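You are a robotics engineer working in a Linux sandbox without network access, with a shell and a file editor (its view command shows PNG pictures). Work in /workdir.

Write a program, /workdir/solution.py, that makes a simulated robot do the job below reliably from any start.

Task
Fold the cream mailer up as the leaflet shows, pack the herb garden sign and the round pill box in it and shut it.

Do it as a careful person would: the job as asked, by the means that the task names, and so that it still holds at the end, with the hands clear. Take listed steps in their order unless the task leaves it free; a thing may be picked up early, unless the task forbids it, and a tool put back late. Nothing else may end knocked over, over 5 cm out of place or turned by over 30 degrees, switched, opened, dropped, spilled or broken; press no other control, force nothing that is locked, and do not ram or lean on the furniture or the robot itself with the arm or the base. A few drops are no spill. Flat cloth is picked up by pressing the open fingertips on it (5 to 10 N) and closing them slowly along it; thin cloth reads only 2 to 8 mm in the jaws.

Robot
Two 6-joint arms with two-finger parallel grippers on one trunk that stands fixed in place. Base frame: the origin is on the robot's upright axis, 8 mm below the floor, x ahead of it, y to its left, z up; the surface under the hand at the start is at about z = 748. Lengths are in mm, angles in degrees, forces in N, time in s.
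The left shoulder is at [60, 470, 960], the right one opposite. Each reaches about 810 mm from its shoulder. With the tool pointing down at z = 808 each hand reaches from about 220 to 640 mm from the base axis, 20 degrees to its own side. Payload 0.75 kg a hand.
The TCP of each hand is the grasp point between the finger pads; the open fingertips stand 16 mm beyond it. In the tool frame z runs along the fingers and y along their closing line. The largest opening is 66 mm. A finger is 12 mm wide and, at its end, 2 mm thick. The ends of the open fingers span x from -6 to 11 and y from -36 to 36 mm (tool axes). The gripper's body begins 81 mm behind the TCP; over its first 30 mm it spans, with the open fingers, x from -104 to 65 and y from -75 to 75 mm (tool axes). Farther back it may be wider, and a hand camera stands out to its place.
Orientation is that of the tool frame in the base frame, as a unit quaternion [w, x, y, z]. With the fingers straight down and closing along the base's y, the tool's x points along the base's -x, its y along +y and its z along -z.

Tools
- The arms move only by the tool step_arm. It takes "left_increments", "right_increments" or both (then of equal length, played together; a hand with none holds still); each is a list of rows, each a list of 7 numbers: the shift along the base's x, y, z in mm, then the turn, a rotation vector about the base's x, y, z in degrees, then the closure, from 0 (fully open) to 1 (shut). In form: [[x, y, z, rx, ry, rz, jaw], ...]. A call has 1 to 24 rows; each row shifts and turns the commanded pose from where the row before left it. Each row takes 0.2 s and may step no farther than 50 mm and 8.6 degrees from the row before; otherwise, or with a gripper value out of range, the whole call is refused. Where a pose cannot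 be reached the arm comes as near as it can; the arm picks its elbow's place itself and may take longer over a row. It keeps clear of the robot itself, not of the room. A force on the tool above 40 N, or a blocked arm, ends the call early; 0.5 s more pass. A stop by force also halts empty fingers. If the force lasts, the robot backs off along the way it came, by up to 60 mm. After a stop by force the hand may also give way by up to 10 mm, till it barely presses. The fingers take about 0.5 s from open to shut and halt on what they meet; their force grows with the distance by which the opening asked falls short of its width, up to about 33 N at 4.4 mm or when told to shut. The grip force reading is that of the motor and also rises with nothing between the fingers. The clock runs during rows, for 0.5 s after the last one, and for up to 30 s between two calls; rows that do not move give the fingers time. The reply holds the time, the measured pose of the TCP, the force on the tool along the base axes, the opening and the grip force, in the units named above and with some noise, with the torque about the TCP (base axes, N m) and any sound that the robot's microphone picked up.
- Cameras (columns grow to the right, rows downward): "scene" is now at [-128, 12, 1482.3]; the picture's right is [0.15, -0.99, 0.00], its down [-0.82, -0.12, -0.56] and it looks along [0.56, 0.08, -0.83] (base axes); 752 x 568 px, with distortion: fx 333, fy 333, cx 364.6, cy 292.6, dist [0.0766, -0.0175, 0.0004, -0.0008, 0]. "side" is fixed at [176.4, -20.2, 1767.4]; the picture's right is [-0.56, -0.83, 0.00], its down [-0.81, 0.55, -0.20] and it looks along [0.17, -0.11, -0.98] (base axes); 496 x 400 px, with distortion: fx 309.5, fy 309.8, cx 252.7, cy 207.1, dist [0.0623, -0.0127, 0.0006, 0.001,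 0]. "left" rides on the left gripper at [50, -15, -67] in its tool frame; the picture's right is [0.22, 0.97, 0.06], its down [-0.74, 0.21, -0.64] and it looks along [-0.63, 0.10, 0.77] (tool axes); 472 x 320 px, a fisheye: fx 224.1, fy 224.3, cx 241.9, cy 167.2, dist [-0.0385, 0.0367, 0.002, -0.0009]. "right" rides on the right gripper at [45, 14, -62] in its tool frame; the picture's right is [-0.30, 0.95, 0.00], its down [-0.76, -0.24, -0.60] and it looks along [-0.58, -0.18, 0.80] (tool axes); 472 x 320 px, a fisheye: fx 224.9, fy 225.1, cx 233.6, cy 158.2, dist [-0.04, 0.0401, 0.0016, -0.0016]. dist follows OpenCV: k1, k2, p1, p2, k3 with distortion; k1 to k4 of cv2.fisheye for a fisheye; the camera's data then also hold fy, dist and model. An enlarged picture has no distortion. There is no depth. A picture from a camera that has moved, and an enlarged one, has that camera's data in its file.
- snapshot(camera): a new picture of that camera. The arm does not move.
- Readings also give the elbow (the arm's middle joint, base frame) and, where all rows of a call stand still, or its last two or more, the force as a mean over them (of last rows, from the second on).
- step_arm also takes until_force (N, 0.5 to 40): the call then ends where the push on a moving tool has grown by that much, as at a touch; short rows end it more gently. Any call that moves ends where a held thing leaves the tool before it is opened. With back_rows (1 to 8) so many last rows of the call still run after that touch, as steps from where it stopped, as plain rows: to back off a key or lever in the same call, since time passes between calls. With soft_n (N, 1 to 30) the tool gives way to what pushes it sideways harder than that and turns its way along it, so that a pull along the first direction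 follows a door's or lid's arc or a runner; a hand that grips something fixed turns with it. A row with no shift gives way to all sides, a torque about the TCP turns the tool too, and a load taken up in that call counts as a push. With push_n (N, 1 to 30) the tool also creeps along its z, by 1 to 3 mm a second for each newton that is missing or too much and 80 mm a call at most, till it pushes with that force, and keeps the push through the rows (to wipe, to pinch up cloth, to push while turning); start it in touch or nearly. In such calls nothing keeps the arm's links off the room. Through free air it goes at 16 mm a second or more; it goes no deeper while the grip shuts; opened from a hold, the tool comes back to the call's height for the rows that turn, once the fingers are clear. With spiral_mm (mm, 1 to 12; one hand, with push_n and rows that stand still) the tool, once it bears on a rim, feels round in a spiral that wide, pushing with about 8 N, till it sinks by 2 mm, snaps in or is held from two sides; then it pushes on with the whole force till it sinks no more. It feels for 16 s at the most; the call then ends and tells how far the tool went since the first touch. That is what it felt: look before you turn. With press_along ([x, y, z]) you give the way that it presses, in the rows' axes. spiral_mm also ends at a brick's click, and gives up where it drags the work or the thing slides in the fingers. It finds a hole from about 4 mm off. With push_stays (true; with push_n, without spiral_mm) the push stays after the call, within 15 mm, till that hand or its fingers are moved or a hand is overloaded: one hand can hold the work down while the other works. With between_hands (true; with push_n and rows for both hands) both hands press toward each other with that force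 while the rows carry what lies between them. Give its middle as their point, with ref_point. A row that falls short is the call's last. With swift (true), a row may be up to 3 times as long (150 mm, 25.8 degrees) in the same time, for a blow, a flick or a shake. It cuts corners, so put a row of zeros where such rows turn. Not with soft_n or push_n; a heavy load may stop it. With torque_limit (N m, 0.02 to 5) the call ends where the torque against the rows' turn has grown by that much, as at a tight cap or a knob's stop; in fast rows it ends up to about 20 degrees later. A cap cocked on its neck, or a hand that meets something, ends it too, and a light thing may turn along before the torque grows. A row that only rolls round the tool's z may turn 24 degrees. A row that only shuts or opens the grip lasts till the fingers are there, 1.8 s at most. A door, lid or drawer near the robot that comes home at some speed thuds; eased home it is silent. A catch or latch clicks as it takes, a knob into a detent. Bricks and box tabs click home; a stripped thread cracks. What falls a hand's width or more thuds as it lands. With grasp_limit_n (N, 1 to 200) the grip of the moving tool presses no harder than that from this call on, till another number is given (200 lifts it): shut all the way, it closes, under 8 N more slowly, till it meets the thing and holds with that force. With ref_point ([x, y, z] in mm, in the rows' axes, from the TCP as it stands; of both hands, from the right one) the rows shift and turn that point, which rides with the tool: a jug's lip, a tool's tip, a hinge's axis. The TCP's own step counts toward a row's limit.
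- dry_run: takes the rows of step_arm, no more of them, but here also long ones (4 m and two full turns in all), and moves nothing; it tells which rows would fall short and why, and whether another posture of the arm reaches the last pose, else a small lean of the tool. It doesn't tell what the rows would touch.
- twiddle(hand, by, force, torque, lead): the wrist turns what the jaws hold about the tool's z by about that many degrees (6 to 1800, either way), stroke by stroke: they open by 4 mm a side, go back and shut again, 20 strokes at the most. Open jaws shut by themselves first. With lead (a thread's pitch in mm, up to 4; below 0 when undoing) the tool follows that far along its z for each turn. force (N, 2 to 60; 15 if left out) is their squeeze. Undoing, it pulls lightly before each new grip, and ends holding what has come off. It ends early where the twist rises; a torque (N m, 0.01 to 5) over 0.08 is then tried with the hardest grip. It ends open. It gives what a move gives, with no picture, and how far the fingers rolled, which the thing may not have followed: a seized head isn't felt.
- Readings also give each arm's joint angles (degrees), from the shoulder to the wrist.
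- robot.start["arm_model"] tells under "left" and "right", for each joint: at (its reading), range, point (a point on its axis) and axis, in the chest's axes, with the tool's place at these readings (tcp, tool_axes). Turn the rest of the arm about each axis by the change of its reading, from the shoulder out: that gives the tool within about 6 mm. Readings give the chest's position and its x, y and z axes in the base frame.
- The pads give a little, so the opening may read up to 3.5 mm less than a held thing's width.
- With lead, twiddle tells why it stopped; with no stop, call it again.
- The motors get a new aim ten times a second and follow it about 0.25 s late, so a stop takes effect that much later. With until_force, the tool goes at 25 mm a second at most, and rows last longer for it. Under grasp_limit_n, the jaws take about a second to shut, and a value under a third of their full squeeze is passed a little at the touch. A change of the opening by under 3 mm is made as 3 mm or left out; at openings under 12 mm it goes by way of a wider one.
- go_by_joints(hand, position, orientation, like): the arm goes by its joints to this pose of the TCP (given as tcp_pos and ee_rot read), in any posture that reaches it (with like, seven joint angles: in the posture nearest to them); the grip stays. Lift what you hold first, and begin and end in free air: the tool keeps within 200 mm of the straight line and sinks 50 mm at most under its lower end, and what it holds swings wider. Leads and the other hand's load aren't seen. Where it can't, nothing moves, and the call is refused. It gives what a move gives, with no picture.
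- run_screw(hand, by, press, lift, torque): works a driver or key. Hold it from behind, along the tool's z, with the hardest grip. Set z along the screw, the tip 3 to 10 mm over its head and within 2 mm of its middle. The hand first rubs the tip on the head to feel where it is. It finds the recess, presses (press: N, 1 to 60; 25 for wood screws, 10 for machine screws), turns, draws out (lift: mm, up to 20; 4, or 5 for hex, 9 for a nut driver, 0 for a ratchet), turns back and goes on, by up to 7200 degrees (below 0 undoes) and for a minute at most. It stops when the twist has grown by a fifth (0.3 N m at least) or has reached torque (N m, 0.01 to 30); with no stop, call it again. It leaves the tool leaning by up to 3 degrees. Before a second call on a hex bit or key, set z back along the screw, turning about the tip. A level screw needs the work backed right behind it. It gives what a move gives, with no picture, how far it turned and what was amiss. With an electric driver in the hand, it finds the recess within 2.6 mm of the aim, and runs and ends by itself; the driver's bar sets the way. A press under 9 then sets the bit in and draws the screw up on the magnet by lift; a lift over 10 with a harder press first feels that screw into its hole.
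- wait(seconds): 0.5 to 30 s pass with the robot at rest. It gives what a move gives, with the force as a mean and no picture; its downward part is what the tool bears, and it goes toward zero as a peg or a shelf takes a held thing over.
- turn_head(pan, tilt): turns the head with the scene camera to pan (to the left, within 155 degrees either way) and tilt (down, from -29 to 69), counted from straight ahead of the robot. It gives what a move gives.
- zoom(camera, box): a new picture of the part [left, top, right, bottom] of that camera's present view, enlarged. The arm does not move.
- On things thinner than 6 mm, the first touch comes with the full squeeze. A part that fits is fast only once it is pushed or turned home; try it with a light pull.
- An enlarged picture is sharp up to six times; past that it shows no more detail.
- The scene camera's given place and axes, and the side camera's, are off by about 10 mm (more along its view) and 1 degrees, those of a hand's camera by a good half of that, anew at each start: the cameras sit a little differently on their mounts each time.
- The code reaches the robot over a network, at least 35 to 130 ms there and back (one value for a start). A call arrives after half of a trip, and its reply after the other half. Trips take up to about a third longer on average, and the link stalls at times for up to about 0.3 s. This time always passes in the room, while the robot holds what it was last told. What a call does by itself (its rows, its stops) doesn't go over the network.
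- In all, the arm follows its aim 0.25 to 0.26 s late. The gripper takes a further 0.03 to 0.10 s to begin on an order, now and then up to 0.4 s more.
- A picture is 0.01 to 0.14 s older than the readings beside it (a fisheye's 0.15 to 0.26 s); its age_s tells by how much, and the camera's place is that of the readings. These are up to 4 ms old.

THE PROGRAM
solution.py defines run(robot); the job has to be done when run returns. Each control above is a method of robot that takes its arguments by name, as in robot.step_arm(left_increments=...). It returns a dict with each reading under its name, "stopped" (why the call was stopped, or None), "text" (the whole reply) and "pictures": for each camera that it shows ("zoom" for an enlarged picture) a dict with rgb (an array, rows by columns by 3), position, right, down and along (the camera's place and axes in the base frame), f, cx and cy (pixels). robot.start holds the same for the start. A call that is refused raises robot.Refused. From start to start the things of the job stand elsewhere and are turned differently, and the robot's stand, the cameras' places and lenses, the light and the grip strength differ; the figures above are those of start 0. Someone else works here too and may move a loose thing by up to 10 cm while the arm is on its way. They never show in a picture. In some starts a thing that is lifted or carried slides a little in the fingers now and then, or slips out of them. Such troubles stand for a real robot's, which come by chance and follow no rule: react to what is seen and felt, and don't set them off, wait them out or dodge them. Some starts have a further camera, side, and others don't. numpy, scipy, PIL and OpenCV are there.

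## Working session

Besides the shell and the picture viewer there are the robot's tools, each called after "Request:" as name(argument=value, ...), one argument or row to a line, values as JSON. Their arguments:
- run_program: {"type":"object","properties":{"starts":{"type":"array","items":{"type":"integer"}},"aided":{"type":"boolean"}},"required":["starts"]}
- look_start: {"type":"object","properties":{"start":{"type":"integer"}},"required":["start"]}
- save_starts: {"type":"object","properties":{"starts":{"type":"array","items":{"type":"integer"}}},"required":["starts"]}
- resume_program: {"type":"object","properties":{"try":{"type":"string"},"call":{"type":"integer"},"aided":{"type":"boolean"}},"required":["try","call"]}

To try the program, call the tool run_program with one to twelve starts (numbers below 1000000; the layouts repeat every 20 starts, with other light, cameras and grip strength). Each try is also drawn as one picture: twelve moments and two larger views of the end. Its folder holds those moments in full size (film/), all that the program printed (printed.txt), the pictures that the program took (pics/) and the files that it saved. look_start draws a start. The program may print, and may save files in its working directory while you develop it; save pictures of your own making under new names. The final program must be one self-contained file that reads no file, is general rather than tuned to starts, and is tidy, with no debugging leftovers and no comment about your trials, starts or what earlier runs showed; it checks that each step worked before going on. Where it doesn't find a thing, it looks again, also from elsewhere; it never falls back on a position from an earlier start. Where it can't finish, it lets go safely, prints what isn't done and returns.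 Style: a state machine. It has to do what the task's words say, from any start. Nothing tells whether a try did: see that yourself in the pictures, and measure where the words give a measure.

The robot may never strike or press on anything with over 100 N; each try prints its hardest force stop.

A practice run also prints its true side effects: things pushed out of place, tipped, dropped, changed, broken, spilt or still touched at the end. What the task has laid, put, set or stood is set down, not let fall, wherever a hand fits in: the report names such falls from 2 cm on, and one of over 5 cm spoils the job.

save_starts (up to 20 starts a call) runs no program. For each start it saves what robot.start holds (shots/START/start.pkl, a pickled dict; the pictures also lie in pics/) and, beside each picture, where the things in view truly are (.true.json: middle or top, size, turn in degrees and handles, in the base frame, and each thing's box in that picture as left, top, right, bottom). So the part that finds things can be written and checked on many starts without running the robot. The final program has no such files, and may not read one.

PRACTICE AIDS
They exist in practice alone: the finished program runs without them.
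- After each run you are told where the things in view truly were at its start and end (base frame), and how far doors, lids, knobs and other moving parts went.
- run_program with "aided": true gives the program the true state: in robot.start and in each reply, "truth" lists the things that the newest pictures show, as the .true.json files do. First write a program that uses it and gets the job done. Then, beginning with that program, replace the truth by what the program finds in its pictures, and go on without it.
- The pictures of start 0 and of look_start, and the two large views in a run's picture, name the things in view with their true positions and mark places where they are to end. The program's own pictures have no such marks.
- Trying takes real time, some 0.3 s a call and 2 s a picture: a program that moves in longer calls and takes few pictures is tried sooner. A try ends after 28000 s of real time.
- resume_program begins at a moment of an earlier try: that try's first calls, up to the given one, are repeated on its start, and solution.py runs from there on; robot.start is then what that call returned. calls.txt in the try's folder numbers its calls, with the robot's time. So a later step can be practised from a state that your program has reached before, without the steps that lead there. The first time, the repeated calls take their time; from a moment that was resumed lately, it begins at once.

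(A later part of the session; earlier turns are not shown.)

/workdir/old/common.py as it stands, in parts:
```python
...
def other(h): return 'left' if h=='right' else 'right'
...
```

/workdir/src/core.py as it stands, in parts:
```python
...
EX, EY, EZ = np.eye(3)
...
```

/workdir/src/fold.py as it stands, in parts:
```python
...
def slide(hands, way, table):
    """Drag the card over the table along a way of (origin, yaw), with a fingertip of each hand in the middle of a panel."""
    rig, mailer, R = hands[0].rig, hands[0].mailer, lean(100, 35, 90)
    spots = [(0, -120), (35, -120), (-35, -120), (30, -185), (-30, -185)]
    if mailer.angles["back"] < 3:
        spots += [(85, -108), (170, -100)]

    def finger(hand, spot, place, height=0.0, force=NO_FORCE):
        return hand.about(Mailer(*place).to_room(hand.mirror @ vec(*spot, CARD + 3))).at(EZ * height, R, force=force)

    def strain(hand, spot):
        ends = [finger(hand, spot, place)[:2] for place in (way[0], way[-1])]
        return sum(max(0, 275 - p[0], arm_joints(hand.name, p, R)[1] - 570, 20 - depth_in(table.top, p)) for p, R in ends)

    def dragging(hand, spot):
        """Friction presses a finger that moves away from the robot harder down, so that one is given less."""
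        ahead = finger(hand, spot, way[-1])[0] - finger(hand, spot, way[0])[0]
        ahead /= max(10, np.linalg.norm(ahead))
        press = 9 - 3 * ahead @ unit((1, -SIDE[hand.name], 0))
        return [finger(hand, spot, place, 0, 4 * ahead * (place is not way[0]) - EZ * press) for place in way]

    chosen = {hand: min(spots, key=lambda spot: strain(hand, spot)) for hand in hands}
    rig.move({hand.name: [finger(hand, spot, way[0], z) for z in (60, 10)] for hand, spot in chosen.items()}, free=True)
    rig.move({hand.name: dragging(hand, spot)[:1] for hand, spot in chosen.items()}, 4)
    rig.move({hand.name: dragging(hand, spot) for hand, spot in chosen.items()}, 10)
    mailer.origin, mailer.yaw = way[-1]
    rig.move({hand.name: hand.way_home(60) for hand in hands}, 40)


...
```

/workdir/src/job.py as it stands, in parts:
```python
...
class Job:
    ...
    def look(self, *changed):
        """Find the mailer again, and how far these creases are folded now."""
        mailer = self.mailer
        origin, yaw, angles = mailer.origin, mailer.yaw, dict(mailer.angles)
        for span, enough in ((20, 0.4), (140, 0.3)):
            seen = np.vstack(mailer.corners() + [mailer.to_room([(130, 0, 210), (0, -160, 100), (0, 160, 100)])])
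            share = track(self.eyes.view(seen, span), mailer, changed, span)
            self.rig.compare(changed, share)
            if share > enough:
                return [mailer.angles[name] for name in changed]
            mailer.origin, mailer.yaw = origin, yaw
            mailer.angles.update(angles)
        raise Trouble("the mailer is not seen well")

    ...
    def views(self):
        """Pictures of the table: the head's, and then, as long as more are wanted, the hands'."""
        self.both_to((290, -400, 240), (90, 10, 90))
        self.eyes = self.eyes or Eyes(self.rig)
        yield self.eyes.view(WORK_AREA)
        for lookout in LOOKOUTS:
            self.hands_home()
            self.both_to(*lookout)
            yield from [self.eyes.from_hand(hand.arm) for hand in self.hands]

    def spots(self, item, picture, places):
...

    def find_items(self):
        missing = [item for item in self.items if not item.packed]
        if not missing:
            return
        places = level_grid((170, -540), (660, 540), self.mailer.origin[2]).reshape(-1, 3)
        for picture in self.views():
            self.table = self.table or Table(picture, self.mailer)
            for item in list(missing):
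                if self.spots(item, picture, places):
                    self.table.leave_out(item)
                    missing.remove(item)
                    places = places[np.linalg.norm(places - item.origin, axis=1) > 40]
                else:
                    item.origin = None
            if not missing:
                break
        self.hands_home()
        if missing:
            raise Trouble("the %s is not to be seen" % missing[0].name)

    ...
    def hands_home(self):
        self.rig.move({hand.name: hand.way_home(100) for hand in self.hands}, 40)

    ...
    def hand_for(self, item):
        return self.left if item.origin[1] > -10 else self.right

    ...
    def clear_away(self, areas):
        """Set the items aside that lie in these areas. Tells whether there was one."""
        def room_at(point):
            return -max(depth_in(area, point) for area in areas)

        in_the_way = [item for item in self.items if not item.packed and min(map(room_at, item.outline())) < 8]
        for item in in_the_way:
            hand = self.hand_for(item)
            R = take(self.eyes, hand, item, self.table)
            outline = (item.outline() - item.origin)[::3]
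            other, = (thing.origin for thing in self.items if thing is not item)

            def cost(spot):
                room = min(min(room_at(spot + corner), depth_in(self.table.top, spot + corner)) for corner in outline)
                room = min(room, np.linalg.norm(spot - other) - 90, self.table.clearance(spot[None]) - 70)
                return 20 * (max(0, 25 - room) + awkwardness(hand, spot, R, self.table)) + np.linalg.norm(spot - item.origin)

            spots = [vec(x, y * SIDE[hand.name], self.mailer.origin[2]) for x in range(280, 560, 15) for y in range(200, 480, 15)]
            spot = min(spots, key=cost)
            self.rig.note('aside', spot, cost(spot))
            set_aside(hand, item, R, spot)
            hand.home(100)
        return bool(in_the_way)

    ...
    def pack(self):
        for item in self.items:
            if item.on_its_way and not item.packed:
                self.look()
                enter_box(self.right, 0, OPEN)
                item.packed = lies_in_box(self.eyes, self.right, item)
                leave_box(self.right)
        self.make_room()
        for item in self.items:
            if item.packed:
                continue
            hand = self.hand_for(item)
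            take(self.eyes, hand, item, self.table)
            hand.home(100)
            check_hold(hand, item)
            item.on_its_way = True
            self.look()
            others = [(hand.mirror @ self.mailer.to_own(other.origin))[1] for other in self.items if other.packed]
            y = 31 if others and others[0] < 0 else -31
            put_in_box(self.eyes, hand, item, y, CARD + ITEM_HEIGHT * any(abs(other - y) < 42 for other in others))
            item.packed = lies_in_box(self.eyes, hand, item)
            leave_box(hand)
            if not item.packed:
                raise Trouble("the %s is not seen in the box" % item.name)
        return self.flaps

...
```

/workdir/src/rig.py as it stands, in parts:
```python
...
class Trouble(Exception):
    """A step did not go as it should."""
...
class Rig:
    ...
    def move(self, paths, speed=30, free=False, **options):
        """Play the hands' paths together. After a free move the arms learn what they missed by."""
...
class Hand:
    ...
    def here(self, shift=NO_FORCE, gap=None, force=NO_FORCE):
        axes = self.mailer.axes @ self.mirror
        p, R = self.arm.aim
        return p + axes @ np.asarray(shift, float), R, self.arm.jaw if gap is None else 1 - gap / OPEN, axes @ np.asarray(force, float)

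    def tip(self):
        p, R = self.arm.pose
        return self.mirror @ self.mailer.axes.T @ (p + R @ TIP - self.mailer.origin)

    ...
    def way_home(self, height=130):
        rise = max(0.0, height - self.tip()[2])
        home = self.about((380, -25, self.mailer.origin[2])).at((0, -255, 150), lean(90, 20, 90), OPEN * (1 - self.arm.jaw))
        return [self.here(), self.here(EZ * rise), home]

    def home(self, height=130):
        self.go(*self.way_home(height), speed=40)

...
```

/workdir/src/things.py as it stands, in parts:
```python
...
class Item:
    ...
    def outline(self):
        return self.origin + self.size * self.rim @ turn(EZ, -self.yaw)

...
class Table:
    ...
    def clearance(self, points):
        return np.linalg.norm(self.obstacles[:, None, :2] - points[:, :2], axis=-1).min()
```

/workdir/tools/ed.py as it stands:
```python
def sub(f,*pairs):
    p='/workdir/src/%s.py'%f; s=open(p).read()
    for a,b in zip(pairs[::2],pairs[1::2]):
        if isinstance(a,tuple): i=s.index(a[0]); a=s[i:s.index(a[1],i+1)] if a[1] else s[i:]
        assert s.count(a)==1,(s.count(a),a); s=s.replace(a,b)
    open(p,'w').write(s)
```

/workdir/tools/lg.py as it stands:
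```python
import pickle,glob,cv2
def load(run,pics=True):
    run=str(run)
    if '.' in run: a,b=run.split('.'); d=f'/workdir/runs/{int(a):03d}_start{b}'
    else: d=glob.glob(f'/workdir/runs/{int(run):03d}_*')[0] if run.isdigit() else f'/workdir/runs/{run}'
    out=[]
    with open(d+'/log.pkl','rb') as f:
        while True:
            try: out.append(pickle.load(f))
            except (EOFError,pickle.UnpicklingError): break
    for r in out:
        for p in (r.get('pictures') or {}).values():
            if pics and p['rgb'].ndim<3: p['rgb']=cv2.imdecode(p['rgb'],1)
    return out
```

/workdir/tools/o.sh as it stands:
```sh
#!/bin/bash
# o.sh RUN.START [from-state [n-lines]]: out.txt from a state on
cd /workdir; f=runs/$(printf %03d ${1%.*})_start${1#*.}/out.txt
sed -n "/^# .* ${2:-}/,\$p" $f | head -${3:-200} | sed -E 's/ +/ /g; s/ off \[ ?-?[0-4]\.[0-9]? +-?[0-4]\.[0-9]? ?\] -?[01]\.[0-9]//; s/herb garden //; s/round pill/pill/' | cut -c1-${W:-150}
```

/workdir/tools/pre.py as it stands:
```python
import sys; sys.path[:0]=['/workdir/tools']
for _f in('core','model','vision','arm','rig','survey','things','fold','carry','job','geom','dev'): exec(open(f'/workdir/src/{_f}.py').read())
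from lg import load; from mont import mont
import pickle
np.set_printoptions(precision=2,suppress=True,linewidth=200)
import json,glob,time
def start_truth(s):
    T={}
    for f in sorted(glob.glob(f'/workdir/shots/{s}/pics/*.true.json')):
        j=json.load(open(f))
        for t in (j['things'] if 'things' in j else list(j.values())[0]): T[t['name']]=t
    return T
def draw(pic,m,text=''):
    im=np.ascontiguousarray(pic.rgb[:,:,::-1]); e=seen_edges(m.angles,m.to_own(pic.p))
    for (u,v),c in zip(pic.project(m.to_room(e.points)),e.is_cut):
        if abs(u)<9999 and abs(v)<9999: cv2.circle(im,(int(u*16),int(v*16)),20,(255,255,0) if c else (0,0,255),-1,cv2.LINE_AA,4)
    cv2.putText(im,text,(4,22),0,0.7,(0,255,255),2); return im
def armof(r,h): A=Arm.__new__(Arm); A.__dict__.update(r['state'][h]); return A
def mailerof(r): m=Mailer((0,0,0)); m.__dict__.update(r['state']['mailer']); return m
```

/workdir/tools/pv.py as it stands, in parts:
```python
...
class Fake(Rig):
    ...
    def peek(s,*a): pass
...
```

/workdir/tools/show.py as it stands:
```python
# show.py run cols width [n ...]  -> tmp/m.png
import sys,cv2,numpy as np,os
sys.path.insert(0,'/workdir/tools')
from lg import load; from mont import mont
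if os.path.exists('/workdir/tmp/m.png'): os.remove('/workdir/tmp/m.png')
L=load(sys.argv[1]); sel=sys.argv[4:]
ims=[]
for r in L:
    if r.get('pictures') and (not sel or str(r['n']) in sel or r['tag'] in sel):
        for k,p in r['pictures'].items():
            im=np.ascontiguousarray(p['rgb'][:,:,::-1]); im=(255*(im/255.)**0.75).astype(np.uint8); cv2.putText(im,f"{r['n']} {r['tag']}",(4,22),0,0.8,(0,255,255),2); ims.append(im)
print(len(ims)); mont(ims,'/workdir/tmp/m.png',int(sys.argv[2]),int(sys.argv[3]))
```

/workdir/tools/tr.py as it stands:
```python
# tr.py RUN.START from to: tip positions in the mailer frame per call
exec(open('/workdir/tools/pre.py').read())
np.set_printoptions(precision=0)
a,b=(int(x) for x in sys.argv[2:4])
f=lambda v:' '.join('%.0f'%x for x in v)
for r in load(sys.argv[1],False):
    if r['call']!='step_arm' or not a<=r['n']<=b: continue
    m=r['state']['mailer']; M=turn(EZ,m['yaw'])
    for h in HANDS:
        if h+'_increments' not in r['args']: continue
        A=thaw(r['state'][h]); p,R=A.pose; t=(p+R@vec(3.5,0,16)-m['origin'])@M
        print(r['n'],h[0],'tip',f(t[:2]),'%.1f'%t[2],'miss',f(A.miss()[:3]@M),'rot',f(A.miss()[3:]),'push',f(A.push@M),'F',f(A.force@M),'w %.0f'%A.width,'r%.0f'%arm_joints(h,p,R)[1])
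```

```bash
cd /workdir && cat src/vision.py src/survey.py; cat tools/ed.py
```

```text
# ----------------------------------------------------------------------------
# Seeing. A model's edges are projected into a picture and moved till they lie
# on the picture's edges.
# ----------------------------------------------------------------------------


def blur(layer, sigma):
    return cv2.GaussianBlur(layer, (0, 0), max(sigma, 0.3))


def disc(diameter):
    return cv2.getStructuringElement(cv2.MORPH_ELLIPSE, (int(diameter) | 1,) * 2)


class Picture(Camera):
    """The layer `warm` is high on card and low on the table and the robot."""

    def __init__(self, pic):
        super().__init__(pic)
        self.red, self.green, self.blue = cv2.split(np.log(blur(self.rgb.astype(np.float32), 0.7) + 10))
        self.warm = (self.red - 0.75 * self.green) / 0.15
        self.blurred = {}

    def scale(self, point):
        """Pixels to a millimetre."""
        return self.f[0] / np.linalg.norm(point - self.p)

    def shows(self, pixels):
        height, width = self.warm.shape
        return (pixels[..., 0] > 2) & (pixels[..., 0] < width - 3) & (pixels[..., 1] > 2) & (pixels[..., 1] < height - 3)

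    def sample(self, layer, pixels):
        grid = np.clip(pixels, -9, 9999).astype(np.float32).reshape(1, -1, 2)
        return np.hstack([cv2.remap(layer, grid[:, i:i + 30000], None, cv2.INTER_LINEAR, borderMode=cv2.BORDER_REPLICATE)
                          for i in range(0, grid.shape[1], 30000)]).reshape(pixels.shape[:-1])

    def layers(self, scale, slack):
        """`warm` and the dark lines of the card's cut edges, both spread by `slack` mm."""
        if slack not in self.blurred:
            cut = blur(cv2.morphologyEx(self.blue, cv2.MORPH_BLACKHAT, disc(6 * scale + 2)), scale) / 0.3
            self.blurred[slack] = (blur(self.warm, slack * scale / 2),
                                   blur(cv2.dilate(cut, disc(slack * scale)), slack * scale / 2))
        return self.blurred[slack]

    def support(self, edges, points, outward, slack):
        """How well edges at these points agree with the picture, to within `slack` mm."""
        warm, cut = self.layers(self.scale(points.reshape(-1, 3).mean(0)), slack)
        inner, outer = self.project(points - outward * slack), self.project(points + outward * slack)
        strength = np.where(edges.is_cut, self.sample(cut, (inner + outer) / 2), self.sample(warm, inner) - self.sample(warm, outer))
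        return ((np.tanh(np.maximum(strength, -0.3)) - 0.4) * edges.weights * self.shows(outer)).sum(-1)

    def edge_offsets(self, layers, is_line, pixels, normals, reach):
        """How far along its normal each point has a step down in the first layer, or a line in the second."""
        offsets = np.arange(-np.ceil(reach) - 2, np.ceil(reach) + 2.1, 0.5)
        along = pixels[:, None] + normals[:, None] * offsets[:, None]
        level, line = (self.sample(layer, along) for layer in layers)
        strength = np.where(is_line[:, None], line[:, 3:-3], level[:, :-6] - level[:, 6:])
        offsets = offsets[3:-3]
        best = 1 + np.argmax((strength * (1 - 0.3 * (offsets / offsets[-1]) ** 2))[:, 1:-1], 1)
        a, b, c = (strength[np.arange(len(best)), best + i] for i in (-1, 0, 1))
        found = (b > 0.4) & (b >= np.maximum(a, c) * 0.97) & self.shows(pixels)
        return found, offsets[best] + 0.25 * np.clip((a - c) / np.minimum(a - 2 * b + c, -1e-6), -2, 2)

    def fit(self, layers, is_line, pixels_of, normals, spread, reaches):
        """The parameters (each within about its `spread` of zero) that put a model's edge pixels on the picture's edges."""
        normals = normals / (np.linalg.norm(normals, axis=1, keepdims=True) + 1e-9)
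        x, prior = np.zeros(len(spread) + 1), 1 / np.r_[spread, 0.3] ** 2
        for reach in reaches:
            pixels = pixels_of(x[:-1])
            found, offsets = self.edge_offsets(layers, is_line, pixels + normals * (x[-1] * ~is_line)[:, None], normals, reach)
            J = np.column_stack([((pixels_of(x[:-1] + nudge) - pixels) * normals).sum(1) * 10
                                 for nudge in np.eye(len(spread)) / 10] + [~is_line])
            step = np.zeros_like(x)
            for width in np.geomspace(reach / 2, max(0.4, reach / 8), 6):
                weights = found / (1 + ((offsets - J @ step) / width) ** 2) ** 2 / (3 * width) ** 2
                step = np.linalg.solve(J.T @ (J * weights[:, None]) + np.diag(prior), J.T @ (weights * offsets) - prior * x)
            x += step
        return x[:-1], found & (abs(offsets - J @ step) < 1.2), self.shows(pixels)

    def settle(self, layer, points, outward, millimetres, degrees, reach):
        """Shift and turn the camera, by about so much at most, till these edge points lie on steps of the layer."""
        def pixels_of(x):
            return self.lens((points - self.p - x[:3]) @ from_rotvec(x[3:]) @ self.R)

        x, found, _ = self.fit((layer, layer), np.zeros(len(points), bool), pixels_of, self.project(points + outward) - self.project(points),
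                               np.repeat([millimetres, degrees], 3), np.geomspace(reach, 2, 6))
        self.p, self.R = self.p + x[:3], from_rotvec(x[3:]) @ self.R
        return found.sum()


def thinned(edges, count):
    return Edges(*(part[::max(1, len(part) // count)] for part in edges))


def search_mailer(picture, mailer, span, turns, slack, ignored=()):
    """Try the mailer at all places within `span` mm and `turns` degrees, and put it at the best."""
    edges = thinned(seen_edges(mailer.angles, mailer.to_own(picture.p), ignored), 110)
    way = np.arange(-span, span + 0.1, slack)
    shifts = np.array([(x, y, 0) for x in way for y in way])
    yaws = mailer.yaw + np.linspace(-turns, turns, 2 * int(turns / slack * 2.5) + 1)
    scores = np.array([picture.support(edges, mailer.origin + edges.points @ turn(EZ, -yaw) + shifts[:, None],
                                       edges.outward @ turn(EZ, -yaw), slack) for yaw in yaws])
    i, j = np.unravel_index(np.argmax(scores), scores.shape)
    mailer.origin, mailer.yaw = mailer.origin + shifts[j], wrap(yaws[i])


def search_crease(pictures, mailer, name, absent=()):
    def score(picture, angle):
        edges = seen_edges({**mailer.angles, name: angle}, mailer.to_own(picture.p), absent=absent)
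        return picture.support(edges, mailer.to_room(edges.points), edges.outward @ mailer.axes.T, 3)

    step = 1.5 if name in ("back", "lid") else 3
    top = {"lid": 76, "outer": 64, "top": 70, "inner": 70, "front": 94, "back": 94}.get(name.split()[-1], 121)
    least = 45 if name == "tuck" and mailer.angles[name] >= 50 else 0
    mailer.angles[name] = max(np.arange(least, top, step), key=lambda angle: sum(score(picture, angle) for picture in pictures))


def fit_mailer(picture, mailer, creases=(), ignored=()):
    """Refine the mailer's place and these creases. Tells which share of its edges is found."""
    scale = picture.scale(mailer.origin)
    edges = seen_edges(mailer.angles, mailer.to_own(picture.p), ignored)

    def changed(x):
        angles = {**mailer.angles, **{name: mailer.angles[name] + a for name, a in zip(creases, x[3:])}}
        return mailer.origin + (x[0], x[1], 0), mailer.yaw + x[2], angles

    def pixels_of(x):
        origin, yaw, angles = changed(x)
        R, t = frames(angles)
        return picture.project(origin + (np.einsum("nij,nj->ni", R[edges.panels], edges.flat) + t[edges.panels]) @ turn(EZ, -yaw))

    normals = picture.project(mailer.to_room(edges.points + edges.outward)) - picture.project(mailer.to_room(edges.points))
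    x, found, shown = picture.fit(picture.layers(scale, 0), edges.is_cut, pixels_of, normals,
                                  [10, 10, 5] + [3] * len(creases), np.maximum(2, vec(7, 4, 2.5, 1.5) * scale))
    mailer.origin, mailer.yaw, angles = changed(x)
    mailer.angles.update(angles)
    return found.sum() / max(shown.sum(), len(shown) / 2)


def fit_camera(picture, mailer):
    """Correct the camera's place by what it sees of the flat blank. Tells how many edge points were found."""
    edges = seen_edges(mailer.angles, mailer.to_own(picture.p))
    edges = Edges(*(part[~edges.is_cut] for part in edges))
    points, outward = mailer.to_room(edges.points * (1, 1, 0) + EZ * CARD), edges.outward @ mailer.axes.T
    p, R, fits = picture.p, picture.R, []

    def score(turned):
        picture.p, picture.R = p, turned
        return picture.support(edges, points, outward, 8)

    for doubt in (0, 3, 9):
        way = np.arange(-doubt, doubt + 0.1, 1.5)
        picture.R = max([R @ from_rotvec((a, b, 0)) for a in way for b in way], key=score)
        found = picture.settle(np.exp(picture.blue) / 50, points, outward, 2 + 2 * doubt, 1 + doubt / 3, 6 + 2 * doubt)
        fits.append((found, picture.p, picture.R))
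    found, picture.p, picture.R = max(fits, key=lambda fit: fit[0])
    return found


def fit_fingers(picture):
    """Correct a hand camera's place, given in the tool's frame, by the outline of the open fingertips."""
    sides = (((-4.8, 32.7, -4.5), (-1.3, 32.7, 15.5)), ((-1.3, 32.7, 15.5), (7.4, 32.7, 15.5)), ((7.4, 36.7, 15.5), (13, 42, -4.5)))
    points, outward = [], []
    for s in (1, -1):
        for a, b in np.array(sides) * (1, s, 1):
            points += list(np.linspace(a, b, 9)[1:-1])
            outward += [s * unit(np.cross(b - a, a - picture.p))] * 7
    return picture.settle(-np.exp(picture.green) / 50, np.array(points), np.array(outward), 5, 0.8, 12)


def shows_table_beside(picture, mailer, side):
    """Tells whether the table shows close beside a side wall, which a wall that leans out would hide."""
    def redness(y, z):
        points = mailer.to_room([(x, side * y, z) for x in range(-30, 31, 10)])
        return np.median(picture.sample(picture.red - picture.green, picture.project(points)))

    return redness(50, CARD) - redness(100, 30) > 0.08


def shows_shut(picture, mailer):
    """Seen from a side, nothing stands out over the front, back and far edges of a shut box's top."""
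    far = -np.sign(mailer.to_own(picture.p)[1])
    corners = mailer.to_room(np.array([(-55.5, -85, 61.5), (-55.5, 89, 63), (55, 89, 63), (55, -85, 61)]) * (1, far, 1))
    falls = []
    for a, b in zip(corners, corners[1:]):
        points, outward = np.linspace(a, b, 22)[1:-1], far * unit(np.cross(b - a, a - picture.p))
        inside, outside = (picture.sample(picture.warm, picture.project(points + outward * way)) for way in (-5, 5))
        falls += list(inside - outside > 0.5)
    picture.debug = np.mean(falls)
    return np.mean(falls) > 0.88


def track(picture, mailer, changed, span):
    """Follow the mailer after these creases were worked on. Tells which share of its edges is found."""
    moved = hanging_on(changed)
    if span > 20:
        search_mailer(picture, mailer, span, 40, 10, moved)
    stayed = fit_mailer(picture, mailer, (), moved), mailer.origin, mailer.yaw
    search_mailer(picture, mailer, 18, 7, 3, moved)
    if fit_mailer(picture, mailer, (), moved) < stayed[0]:
        mailer.origin, mailer.yaw = stayed[1:]
    for index, name in enumerate(changed):
        search_crease([picture], mailer, name, hanging_on(changed[index + 1:]))
    creases = [name for name, angle in mailer.angles.items() if name in moved or angle and name in ("back", "lid")]
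    fit_mailer(picture, mailer, creases)
    return fit_mailer(picture, mailer, creases)


# ----------------------------------------------------------------------------
# The cameras, and their calibration and the arms' against the flat blank.
# ----------------------------------------------------------------------------

WORK_PLACE = vec(350, 0, 742)
WORK_AREA = np.array([(x, y, WORK_PLACE[2]) for x in (230, 760) for y in (-540, 540)])


class Eyes:
    def __init__(self, rig):
        self.rig = rig
        rig.call("turn_head", pan=0, tilt=55)
        self.scene = Camera(rig.call("snapshot", camera="scene")["pictures"]["scene"])

    def view(self, points, margin=0.0):
        """An enlarged picture from the head that holds these points."""
        pixels = self.scene.project(np.vstack([points + margin * way for way in (EX, -EX, EY, -EY)]))
        whole = vec(*self.scene.rgb.shape[1::-1])
        half = whole / 2 * np.clip((np.ptp(pixels, axis=0) / whole).max(), 1 / 6, 1)
        middle = np.clip((pixels.min(0) + pixels.max(0)) / 2, half, whole - half)
        reply = self.rig.call("zoom", camera="scene", box=[*(middle - half).tolist(), *(middle + half).tolist()])
        picture = Picture(reply["pictures"]["zoom"])
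        picture.p, picture.R = self.scene.p, self.scene.R
        return picture

    def from_hand(self, arm):
        picture = Picture(self.rig.call("snapshot", camera=arm.hand)["pictures"][arm.hand])
        picture.p, picture.R = arm.camera_place(*arm.pose)
        return picture


# The fingertips' place and the hand's lean for each calibration picture.
CALIBRATION_POSES = (((0, -230, 150), (90, 10, 90)), ((-40, -130, 120), (90, 10, 0)), ((0, -200, 80), (90, 20, 60)),
                     ((-40, -120, 55), (60, 10, 10)), ((130, -140, 55), (120, 15, 70)), ((20, -110, 70), (90, 48, 90)),
                     ((0, -230, 55), (90, 35, 100)), ((-50, -150, 50), (60, 12, 110)), ((70, -210, 50), (90, 6, 170)),
                     ((90, -110, 50), (0, 17, 180)))
# How far off they may be: the camera's mount, the joints' zeros, the shoulder's place, the joints' flex.
ARM_SPREAD = np.repeat([6, 0.6, 3, 2, 0.6], [3, 3, 6, 3, 6])
BLANK_SPREAD = vec(30, 30, 20, 3)
Sighting = namedtuple("Sighting", "arm read statics p R")


def solve_arms(arms, mailer, sightings, mounts_known=False):
    """Fit the arms' errors and the blank's place to where the hands' cameras stood in the blank's frame."""
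    place = np.r_[mailer.origin, mailer.yaw]

    def misfits(x):
        mailer.origin, (mailer.yaw,) = np.split(place + x[:4] * BLANK_SPREAD, [3])
        for arm, own in zip(arms, x[4:].reshape(2, -1)):
            shift, spin, arm.offsets, arm.shift, flex = np.split(own * ARM_SPREAD, [3, 6, 12, 15])
            arm.flex = JOINT_FLEX_PER_NM + flex
            if not mounts_known:
                arm.mount = arm.given_mount[0] + shift, from_rotvec(spin) @ arm.given_mount[1]
        axes, rows = mailer.axes, [x]
        for seen in sightings:
            p, R = seen.arm.camera_place(*seen.arm.to_true(*seen.read, seen.statics))
            rows += [mailer.origin + axes @ (seen.p + 100 * seen.R[:, 2]) - p - 100 * R[:, 2], 3 * rotvec(axes @ seen.R @ R.T)]
        return np.concatenate(rows)

    x = np.zeros(4 + 2 * len(ARM_SPREAD))
    for _ in range(3):
        rest = misfits(x)
        slopes = np.column_stack([(misfits(x + nudge) - rest) * 100 for nudge in np.eye(len(x)) / 100])
        x = x - np.linalg.lstsq(slopes, rest, rcond=None)[0]
    return abs(misfits(x)[len(x):]).reshape(-1, 6).max(1)


def calibrate(rig, eyes, mailer):
    scene = mailer.to_own(eyes.scene.p), mailer.axes.T @ eyes.scene.R
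    arms, sightings, shots = list(rig.arms.values()), [], {name: [] for name in HANDS}

    def solve(**options):
        while (misfits := solve_arms(arms, mailer, sightings, **options)).max(initial=0) > 3:
            rig.note('drop', misfits.max())
            del sightings[np.argmax(misfits)]
        eyes.scene.p, eyes.scene.R = mailer.to_room(scene[0]), mailer.axes @ scene[1]
        for arm in arms:
            arm.aim = arm.pose
        return misfits

    for point, way in CALIBRATION_POSES:
        place = Mailer((WORK_PLACE[0], np.clip(mailer.origin[1] / 3, -40, 40), mailer.origin[2]))
        rig.move({name: [Hand(rig, place, name).at(point, lean(*way), OPEN)] * 2 for name in HANDS}, 40)
        for arm in arms:
            picture = eyes.from_hand(arm)
            shots[arm.hand].append(picture)
            if fit_camera(picture, mailer) > 60:
                sightings.append(Sighting(arm, arm.read, arm_statics(arm.hand, *arm.read), mailer.to_own(picture.p), mailer.axes.T @ picture.R))
        solve()
    for arm in arms:
        steady = Picture({**shots[arm.hand][0].data, "rgb": np.percentile([shot.rgb for shot in shots[arm.hand]], 85, axis=0)})
        steady.p, steady.R = arm.mount
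        if fit_fingers(steady) < 24 or sum(seen.arm is arm for seen in sightings) < 7:
            raise Trouble("the %s hand's camera does not see enough to calibrate the arm" % arm.hand)
        rig.note(arm.hand, steady.p - arm.mount[0])
        arm.mount = steady.p, steady.R
    rig.note('calibrated', solve(mounts_known=True), mailer.origin, mailer.yaw)
def sub(f,*pairs):
    p='/workdir/src/%s.py'%f; s=open(p).read()
    for a,b in zip(pairs[::2],pairs[1::2]):
        if isinstance(a,tuple): i=s.index(a[0]); a=s[i:s.index(a[1],i+1)] if a[1] else s[i:]
        assert s.count(a)==1,(s.count(a),a); s=s.replace(a,b)
    open(p,'w').write(s)
```

```bash
cd /workdir && tools/o.sh 81.4 back_wall 30; cat src/things.py; cat src/dev.py | head -90
```

```text
# 38 t=40 back_wall
 look 39 0.63 [300.4 -36.7] 14 off [-5.1 2. ] 0.1 back=0
 look 43 0.63 [300.4 -36.7] 14 off [-5.1 2. ] 0.1 
 . 45 sign True 0.99 [ 322.1 -337.7 743.6] 29.18 0.98
 . 47 sign True 0.99 [ 322.6 -337.2 743.6] 29.03 0.97
 . 48 down [-2.2 -0.2 3.6]
 . 49 hold 43.9 44.82
 . 50 hold 43.9 44.82
 . 50 aside [ 295. -395. 743.6] 64.03
 . 51 hold 43.9 44.82
 . 56 pill box True 1.0 [452. 215.4 743.6] 0.0 1.03
 . 58 pill box True 1.0 [451.7 215.6 743.6] -0.0 1.03
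 . 59 down [-0.2 -0.1 5.7]
 . 60 hold 52.1 52.53
 . 61 hold 52.1 52.53
 . 61 aside [505. 245. 743.6] 60.83
 . 62 hold 52.1 52.53
 look 69 0.63 [300.4 -36.7] 14 off [-5.1 2. ] 0.1 
 . 82 pill box False 0.58 [260.6 404. 743.6] -0.0 0.99
 . 89 pill box False 0.76 [294. 408.7 743.6] 0.0 0.99
TROUBLE the pill box is not to be seen
 == 95 trouble off [-92. 150.3] 8.0 TILT 2 
# 103 t=140 back_wall
 look 104 0.05 [342.6 -35.9] -8 off [-69.8 177.2] 0.7 TILT 2 back=3
 look 105 0.09 [337.2 133.6] 3 off [-39.4 17.3] -9.8 TILT 2 back=15/1
TROUBLE the mailer is not seen well
 == 106 trouble off [-92. 150.3] 8.0 TILT 2 
# 114 t=151 back_wall
 look 115 0.07 [332.5 -40.5] -17 off [-89.7 170.7] 10.1 TILT 2 back=12/1
 look 116 0.10 [337.6 124.1] 3 off [-39.3 26.9] -9.9 TILT 2 back=92/1


# ----------------------------------------------------------------------------
# The table and the things to be packed.
# ----------------------------------------------------------------------------

CELL = 4
ITEM_HEIGHT = 16.5


def level_grid(low, high, z):
    x, y = np.mgrid[low[0]:high[0]:CELL, low[1]:high[1]:CELL]
    return np.dstack([x, y, np.full(x.shape, float(z))])


def hull(points):
    return cv2.convexHull(np.float32(points[:, :2]))


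def depth_in(polygon, point):
    """How far a point lies inside a polygon; negative outside."""
    return cv2.pointPolygonTest(polygon, (float(point[0]), float(point[1])), True)


class Item:
    """A flat lilac-grey thing whose outline is a rectangle with round corners."""

    def __init__(self, name, length, width, corner):
        self.name, self.length, self.width, self.is_round = name, length, width, length == width
        self.origin, self.yaw, self.size = None, 0.0, 1.0
        self.on_its_way = self.packed = False
        outline = [((length / 2 - corner) * np.sign(cosd(a)) + corner * cosd(a), (width / 2 - corner) * np.sign(sind(a)) + corner * sind(a))
                   for a in (np.arange(6, 360, 12) if self.is_round else (1, 89, 91, 179, 181, 269, 271, 359))]
        self.rim, self.normals = np.split(edge_samples(np.array(outline), 7.0) * (1, 1, 0, 1, 1, 0), 2, 1)

    def outline(self):
        return self.origin + self.size * self.rim @ turn(EZ, -self.yaw)

    def silhouette(self, eye, origin, yaw, size=1.0):
        points, normals = origin + size * self.rim @ turn(EZ, -yaw), self.normals @ turn(EZ, -yaw)
        return points + EZ * ITEM_HEIGHT * (((points - eye) * normals).sum(-1, keepdims=True) > 0), normals

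    def find(self, picture, places, enough):
        """Look for the item at these places; `enough` is the share of its outline that has to show."""
        lilac = (0.25 * picture.red + 0.75 * picture.blue - picture.green) / 0.05
        places = places[picture.shows(picture.project(places))]
        if len(places) < 2:
            return False
        scale = picture.scale(places.mean(0))
        soft = blur(lilac, 1.5 * scale)
        ring = np.array([(cosd(a), sind(a), 0) for a in range(0, 360, 45)])
        within, around = (picture.sample(soft, picture.project(places[:, None] + EZ * ITEM_HEIGHT / 2 + ring * r)) for r in (15, 50))
        places = places[np.argsort(np.median(around, 1) - np.percentile(within, 25, axis=1))[:600]]

        def score(yaw):
            points, normals = self.silhouette(picture.p, places[:, None], yaw)
            inner, outer = (picture.sample(soft, picture.project(points + normals * d)) for d in (-5, 5))
            return np.tanh(inner - outer).mean(1)

        yaws = [0] if self.is_round else np.arange(0, 180, 7.5)
        scores = np.array([score(yaw) for yaw in yaws])
        i, j = np.unravel_index(np.argmax(scores), scores.shape)
        self.debug = round(float(scores[i, j]), 2)
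        if scores[i, j] < enough:
            return False

        def changed(x):
            return places[j] + (x[0], x[1], 0), yaws[i] + x[2], 1 + x[3] / 100

        points, normals = self.silhouette(picture.p, places[j], yaws[i])
        x, _, _ = picture.fit([1.7 * blur(lilac, 1.2)] * 2, np.zeros(len(points), bool),
                              lambda x: picture.project(self.silhouette(picture.p, *changed(x))[0] * (1, 1, 0) + points * EZ),
                              picture.project(points + normals) - picture.project(points),
                              (5, 5, 0.01 if self.is_round else 5, 6), np.maximum(2, vec(6, 4, 2) * picture.scale(places[j])))
        self.origin, self.yaw, self.size = changed(x)
        return True


class Table:
    """The top's outline, and what stands on it behind the mailer."""

    def __init__(self, picture, mailer):
        grid = level_grid((200, -560), (860, 560), mailer.origin[2])
        green, light = (picture.sample(blur(layer, 1), picture.project(grid)) for layer in (picture.green - picture.red, picture.red))
        bare = green > np.percentile(green, 75) - 0.1
        bare = cv2.morphologyEx(np.uint8(bare & (light < np.median(light[bare]) + 0.3)), cv2.MORPH_OPEN, disc(5))
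        parts, _ = ndimage.label(bare | cv2.dilate(np.uint8(panel_at(mailer.to_own(grid)) >= 0), disc(7)))
        self.top = hull(grid[(bare > 0) & (parts == 1 + np.argmax(np.bincount(parts.ravel())[1:]))])
        card, taken = hull(np.vstack(mailer.corners())), cv2.morphologyEx(1 - bare, cv2.MORPH_OPEN, disc(7)) > 0
        self.obstacles = np.array([(9999, 0, 0)] + [point for point in grid[taken & (grid[..., 0] > 500)]
                                                    if depth_in(self.top, point) > 12 and depth_in(card, point) < -25])

    def leave_out(self, item):
        self.obstacles = self.obstacles[[depth_in(hull(item.outline()), point) < -25 for point in self.obstacles]]

    def clearance(self, points):
        return np.linalg.norm(self.obstacles[:, None, :2] - points[:, :2], axis=-1).min()

import pickle, time, json, builtins, traceback, os
np.set_printoptions(precision=1, suppress=True, linewidth=200)
def say(*a, **k):
    with open("out.txt", "a") as f: builtins.print(*a, file=f, **k)
ab = lambda n: n.replace('left ','L').replace('right ','R').replace('front ear','fear').replace('back ear','bear')
def freeze(o):
    if isinstance(o, (Arm, Mailer, Item, Table, Camera, Eyes)):
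        d = {k: v for k, v in o.__dict__.items() if k not in ('rig', 'data')}
        if 'rgb' in d: d['rgb'] = np.zeros(d['rgb'].shape[:2] + (0,))
        if 'obstacles' in d: d['obstacles'] = d['obstacles'].astype(np.int16)
        return {'__': type(o).__name__, **freeze(d)}
    if isinstance(o, dict): return {k: freeze(v) for k, v in o.items()}
    if isinstance(o, list): return [freeze(v) for v in o]
    return o
def thaw(o):
    if isinstance(o, dict):
        d = {k: thaw(v) for k, v in o.items()}
        if '__' not in d: return d
        c = globals()[d.pop('__')]; x = c.__new__(c); x.__dict__.update(d); return x
    return [thaw(v) for v in o] if isinstance(o, list) else o
class DevRig(Rig):
    def __init__(s, robot, state=None):
        s.T = {}; s.n = 0; s.t = 0; s.op = ''; s.shown = {}
        if state is None: Rig.__init__(s, robot)
        else: s.robot = robot; s.heard = []; s.arms = {h: thaw(state[h]) for h in HANDS}; s.n = state['n']; s.T = state['T']; s.shown = true_angles(s.T)
        s.job = job = Job(s); s.mailer = job.mailer
        if state:
            job.mailer.__dict__.update(state['mailer']); job.__dict__.update(thaw(state['job']))
            if job.eyes: job.eyes.rig = s
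        s.truth(robot.start)
    def truth(s, r):
        s.fresh = []
        for t in r.get("truth") or []:
            n = t["name"].replace("cream mailer ", ""); s.T[n] = t; s.fresh.append(n)
    def call(s, name, **kw):
        try: r = Rig.call(s, name, **kw)
        except Exception as e: say('   !! refused', e); raise
        s.n += 1; s.truth(r)
        extra = [l for l in r["text"].split("\n") if not l.startswith(("t:", "left_", "right_", "chest", "head", "stops so far")) and "joints allow" not in l]
        who = [f.name for f in traceback.extract_stack() if f.name not in ('move', 'go', 'call', 'view', 'peek')][-1]
        if extra and name == 'step_arm': say("   !!", s.n, who, [e[:200] for e in extra])
        s.t = r.get('t', s.t)
        P = {k: dict(p, rgb=cv2.imencode('.jpg', np.asarray(p['rgb']), [cv2.IMWRITE_JPEG_QUALITY, 97, cv2.IMWRITE_JPEG_SAMPLING_FACTOR, cv2.IMWRITE_JPEG_SAMPLING_FACTOR_444])[1]) for k, p in (r.get('pictures') or {}).items()}
        s.log(dict(r, pictures=P, call=name, args=kw, tag=s.op or who)); s.op = ''
        return r
    def log(s, rec):
        rec['n'] = s.n
        rec["state"] = dict(n=s.n, T=s.T, mailer=s.mailer.__dict__, **freeze(s.arms))
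        rec["state"]['job'] = freeze({k: v for k, v in s.job.__dict__.items() if k not in ('rig', 'mailer', 'hands', 'left', 'right')})
        with open("log.pkl", "ab") as f: pickle.dump(rec, f)
    def note(s, *a): say('    .', s.n, *[round(float(x), 2) if isinstance(x, (float, np.floating)) else x for x in a])
    def mark(s, op):
        say('#', s.n, 't=%.0f' % s.t, op); s.log(dict(call='mark', tag=op))
    def move(s, paths, speed=30, free=False, **o):
        Rig.move(s, paths, speed, free, **o)
        for h in paths:
            a = s.arms[h]; m = a.miss()[:3] @ s.mailer.axes
            if np.linalg.norm(m) > 9: say('   ', s.n, h[0], 'miss', m, 'F', a.force, 'w', a.width)
    def true_place(s):
        m = s.T.get("cream mailer")
        return 'off %s %.1f%s' % (s.mailer.to_own(np.array(m['centre']))[:2], wrap(m['yaw'] + 90 - s.mailer.yaw), ' TILT %s' % m['tilt'] if m.get('tilt') else '') if 'cream mailer' in s.fresh else ''
    def peek(s, tag=''):
        if not s.T or not PEEK: return
        s.op = tag; s.job.eyes.view(s.mailer.to_room([(-90, -190, 0), (-90, 190, 0), (130, 0, 130)]))
        new = {n: a for n, a in true_angles(s.T).items() if abs(a - s.shown.get(n, 0)) > 1.5}; s.shown.update(new)
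        say("   ==", s.n, tag, s.true_place(), " ".join("%s=%.0f" % (ab(n), a) for n, a in new.items()))
    def compare(s, changed, share):
        A = true_angles({n: s.T[n] for n in s.fresh}); m = s.mailer; s.shown.update(A)
        say("   look", s.n, '%.2f' % share, m.origin[:2], '%.0f' % m.yaw, s.true_place(), " ".join("%s=%.0f%s" % (ab(n), a, '/%.0f' % A[n] if abs(a - A.get(n, a)) > 1.5 else '') for n, a in m.angles.items() if n in changed or abs(a - A.get(n, a)) > 16))
PEEK = True
def run(robot):
    g = DevRig(robot, STATE); job = g.job; state = getattr(job, FIRST); fails = 0
    try:
        while state:
            g.mark(state.__name__)
            if state.__name__ == LAST: break
            try: state = state(); fails = 0
            except Trouble as e:
                say('TROUBLE', e); g.peek('trouble'); fails += 1; job.let_go()
                if fails >= TRIES: say('GIVE UP'); break
        else: g.mark('done')
    except Exception: say('CRASH', traceback.format_exc()[-700:])
```

```bash
cd /workdir && python3 tools/tr.py 81.4 69 80; python3 tools/show.py 81.4 2 700 69 75 76 95; ls runs/081_start4/ runs/081_start4/film | head -40
```

```text
70 l tip 36 119 18.5 miss 1 -1 3 rot -0 0 0 push 0 0 0 F -0 2 1 w 0 r377
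70 r tip 1 -122 16.0 miss 1 -2 0 rot 0 0 -0 push 0 0 0 F -2 0 2 w 0 r353
71 l tip 36 119 6.5 miss 1 -1 1 rot -0 -0 0 push 0 0 -7 F 0 3 8 w 0 r376
71 r tip 3 -121 5.9 miss 3 -1 0 rot 1 -0 -0 push 0 0 -9 F -3 -4 14 w 0 r353
72 l tip 138 95 3.9 miss -0 2 -2 rot -0 0 -0 push 4 -1 -7 F -5 2 8 w 0 r457
72 r tip -14 -96 6.4 miss -5 4 1 rot -0 0 -1 push -2 4 -9 F 3 0 3 w 0 r350
73 l tip -33 252 146.2 miss 0 2 -4 rot 0 -0 -0 push 0 0 0 F 3 -0 -2 w 0 r387
73 r tip 97 -244 149.1 miss -2 -1 -1 rot -0 -0 1 push 0 0 0 F 0 0 -1 w 0 r366
74 l tip -164 391 237.6 miss -1 0 -2 rot 0 0 -0 push 0 0 0 F 2 0 1 w 66 r331
74 r tip 44 -381 235.4 miss 1 1 -5 rot -0 0 0 push 0 0 0 F 2 1 1 w 66 r330
76 l tip -33 253 147.6 miss -0 3 -2 rot -0 0 -0 push 0 0 0 F -3 -0 -1 w 66 r386
76 r tip 101 -243 150.8 miss 1 -0 1 rot 0 0 0 push 0 0 0 F -2 -2 0 w 66 r369
77 l tip -106 335 169.0 miss 1 1 -1 rot -0 -0 -0 push 0 0 0 F -2 -1 -1 w 66 r409
77 r tip 63 -303 168.0 miss -0 1 -2 rot 0 -0 -0 push 0 0 0 F -2 -1 -0 w 66 r409
80 l tip -35 251 147.9 miss -2 1 -2 rot -0 0 0 push 0 0 0 F -1 -1 1 w 66 r384
80 r tip 99 -243 148.3 miss -0 -1 -2 rot 0 0 0 push 0 0 0 F -1 1 2 w 66 r367
3
runs/081_start4/:
calls.txt
film
film.png
log.pkl
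out.txt
pics
printed.txt
solution.py

runs/081_start4/film:
00_0s.png
01_18s.png
02_31s.png
03_46s.png
04_58s.png
05_76s.png
06_88s.png
07_109s.png
08_124s.png
09_146s.png
10_163s.png
11_185s.png
```

View /workdir/tmp/m.png

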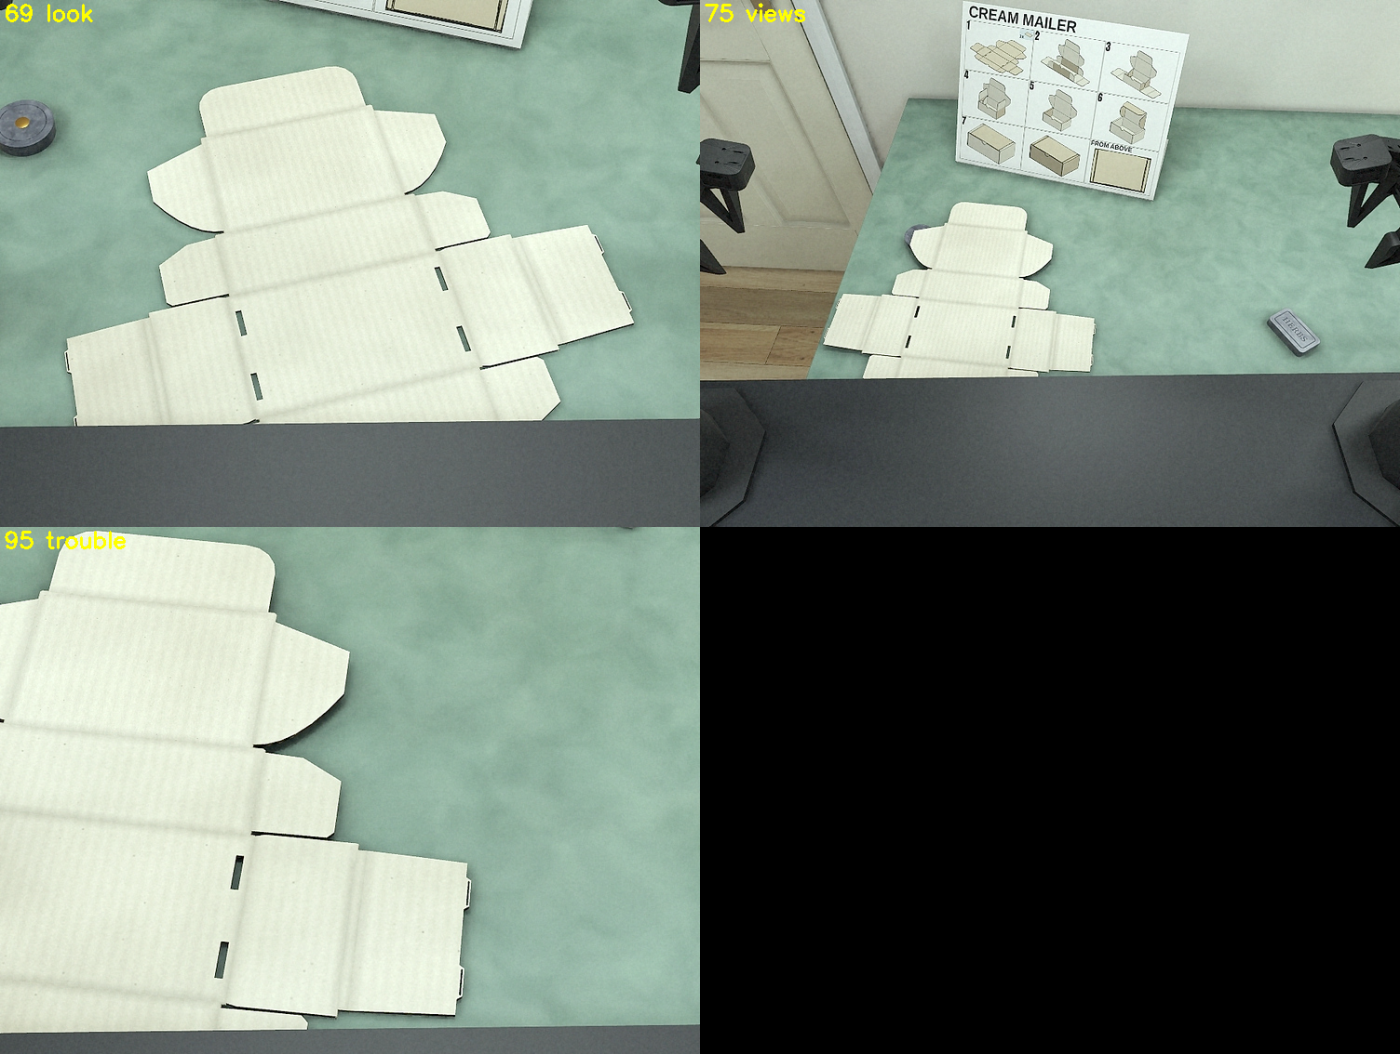

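```bash
cd /workdir && cp -r src old/src081 && cat > tmp/e1.py <<'EOF'
exec(open('/workdir/tools/ed.py').read())
sub('fold',
'''    rig.move({hand.name: dragging(hand, spot) for hand, spot in chosen.items()}, 10)
    mailer.origin, mailer.yaw = way[-1]
    rig.move({hand.name: hand.way_home(60) for hand in hands}, 40)
''',
'''    heights = {hand: hand.tip()[2] for hand in hands}
    rig.move({hand.name: dragging(hand, spot) for hand, spot in chosen.items()}, 10)
    mailer.origin, mailer.yaw = way[-1]
    # A fingertip that has sunk into a slit would take the card along, so it leaves while the other still presses.
    first, second = sorted(hands, key=lambda hand: hand.tip()[2] - heights[hand])
    rig.move({first.name: first.way_home(60), second.name: [second.here(force=-EZ * 12)]}, 40)
    rig.peek('first off')
    second.home(60)
''')
sub('job',
'for span, enough in ((20, 0.4), (140, 0.3)):', 'for span, enough in ((20, 0.4), (140, 0.3), (280, 0.3)):',
'''    def find_items(self):
''', '''    def find_items(self):
        """Find the items that are still to be packed. One that does not show is left without a place."""
''',
'''        self.hands_home()
        if missing:
            raise Trouble("the %s is not to be seen" % missing[0].name)
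''', '''        self.hands_home()
''',
'''        in_the_way = [item for item in self.items if not item.packed and min(map(room_at, item.outline())) < 8]
''', '''        loose = [item for item in self.items if item.origin is not None and not item.packed]
        in_the_way = [item for item in loose if min(map(room_at, item.outline())) < 8]
''',
'''            other, = (thing.origin for thing in self.items if thing is not item)
''', '''            others = [other.origin for other in loose if other is not item]
''',
'''                room = min(room, np.linalg.norm(spot - other) - 90, self.table.clearance(spot[None]) - 70)
''', '''                room = min(room, self.table.clearance(spot[None]) - 70, *(np.linalg.norm(spot - other) - 90 for other in others))
''',
'''            if item.packed:
                continue
            hand = self.hand_for(item)
''', '''            if item.packed:
                continue
            if item.origin is None:
                raise Trouble("the %s is not to be seen" % item.name)
            hand = self.hand_for(item)
''')
EOF
python3 tmp/e1.py; cat tools/mk.py; sed -n 60,76p runs/081_start4/calls.txt | cut -c1-120; python3 tools/mk.py back_wall ears 5 81.4 73
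```

```text
# mk.py first stop tries [run [call]]  -> solution.py running states first.. until `stop` (resuming from that run's mark)
import sys,pickle,base64,zlib,os
sys.path.insert(0,'/workdir/tools'); from lg import load
s=''.join(open('/workdir/src/'+f+'.py').read() for f in('core','model','vision','arm','rig','survey','things','fold','carry','job','geom','dev'))
s+='\nFIRST,LAST,TRIES=%r,%r,%s\n'%tuple(sys.argv[1:4])
if len(sys.argv)>4:
    L=load(sys.argv[4],False)
    st=([r for r in L if r['n']==int(sys.argv[5])][-1] if len(sys.argv)>5 else [r for r in L if r['call']=='mark' and r['tag']==sys.argv[1]][0])['state']; print('resume call',st['n'])
    s+='\nimport base64,zlib\nSTATE=pickle.loads(zlib.decompress(base64.b64decode(%r)))\n'%base64.b64encode(zlib.compress(pickle.dumps(st)))
else: s+='\nSTATE=None\n'
if os.environ.get('X'): s+=open(os.environ['X']).read()
compile(s,'solution.py','exec'); open('/workdir/solution.py','w').write(s)
60 72.2 s step_arm
61 73.4 s step_arm
62 75.6 s step_arm
63 77.4 s step_arm
64 78.6 s step_arm
65 81.3 s step_arm
66 83.3 s step_arm
67 83.4 s zoom
68 85.9 s step_arm
69 86.0 s zoom
70 88.5 s step_arm
71 89.7 s step_arm
72 93.5 s step_arm
73 96.0 s step_arm
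74 98.0 s step_arm
75 98.1 s zoom
76 100.6 s step_arm
resume call 73
```

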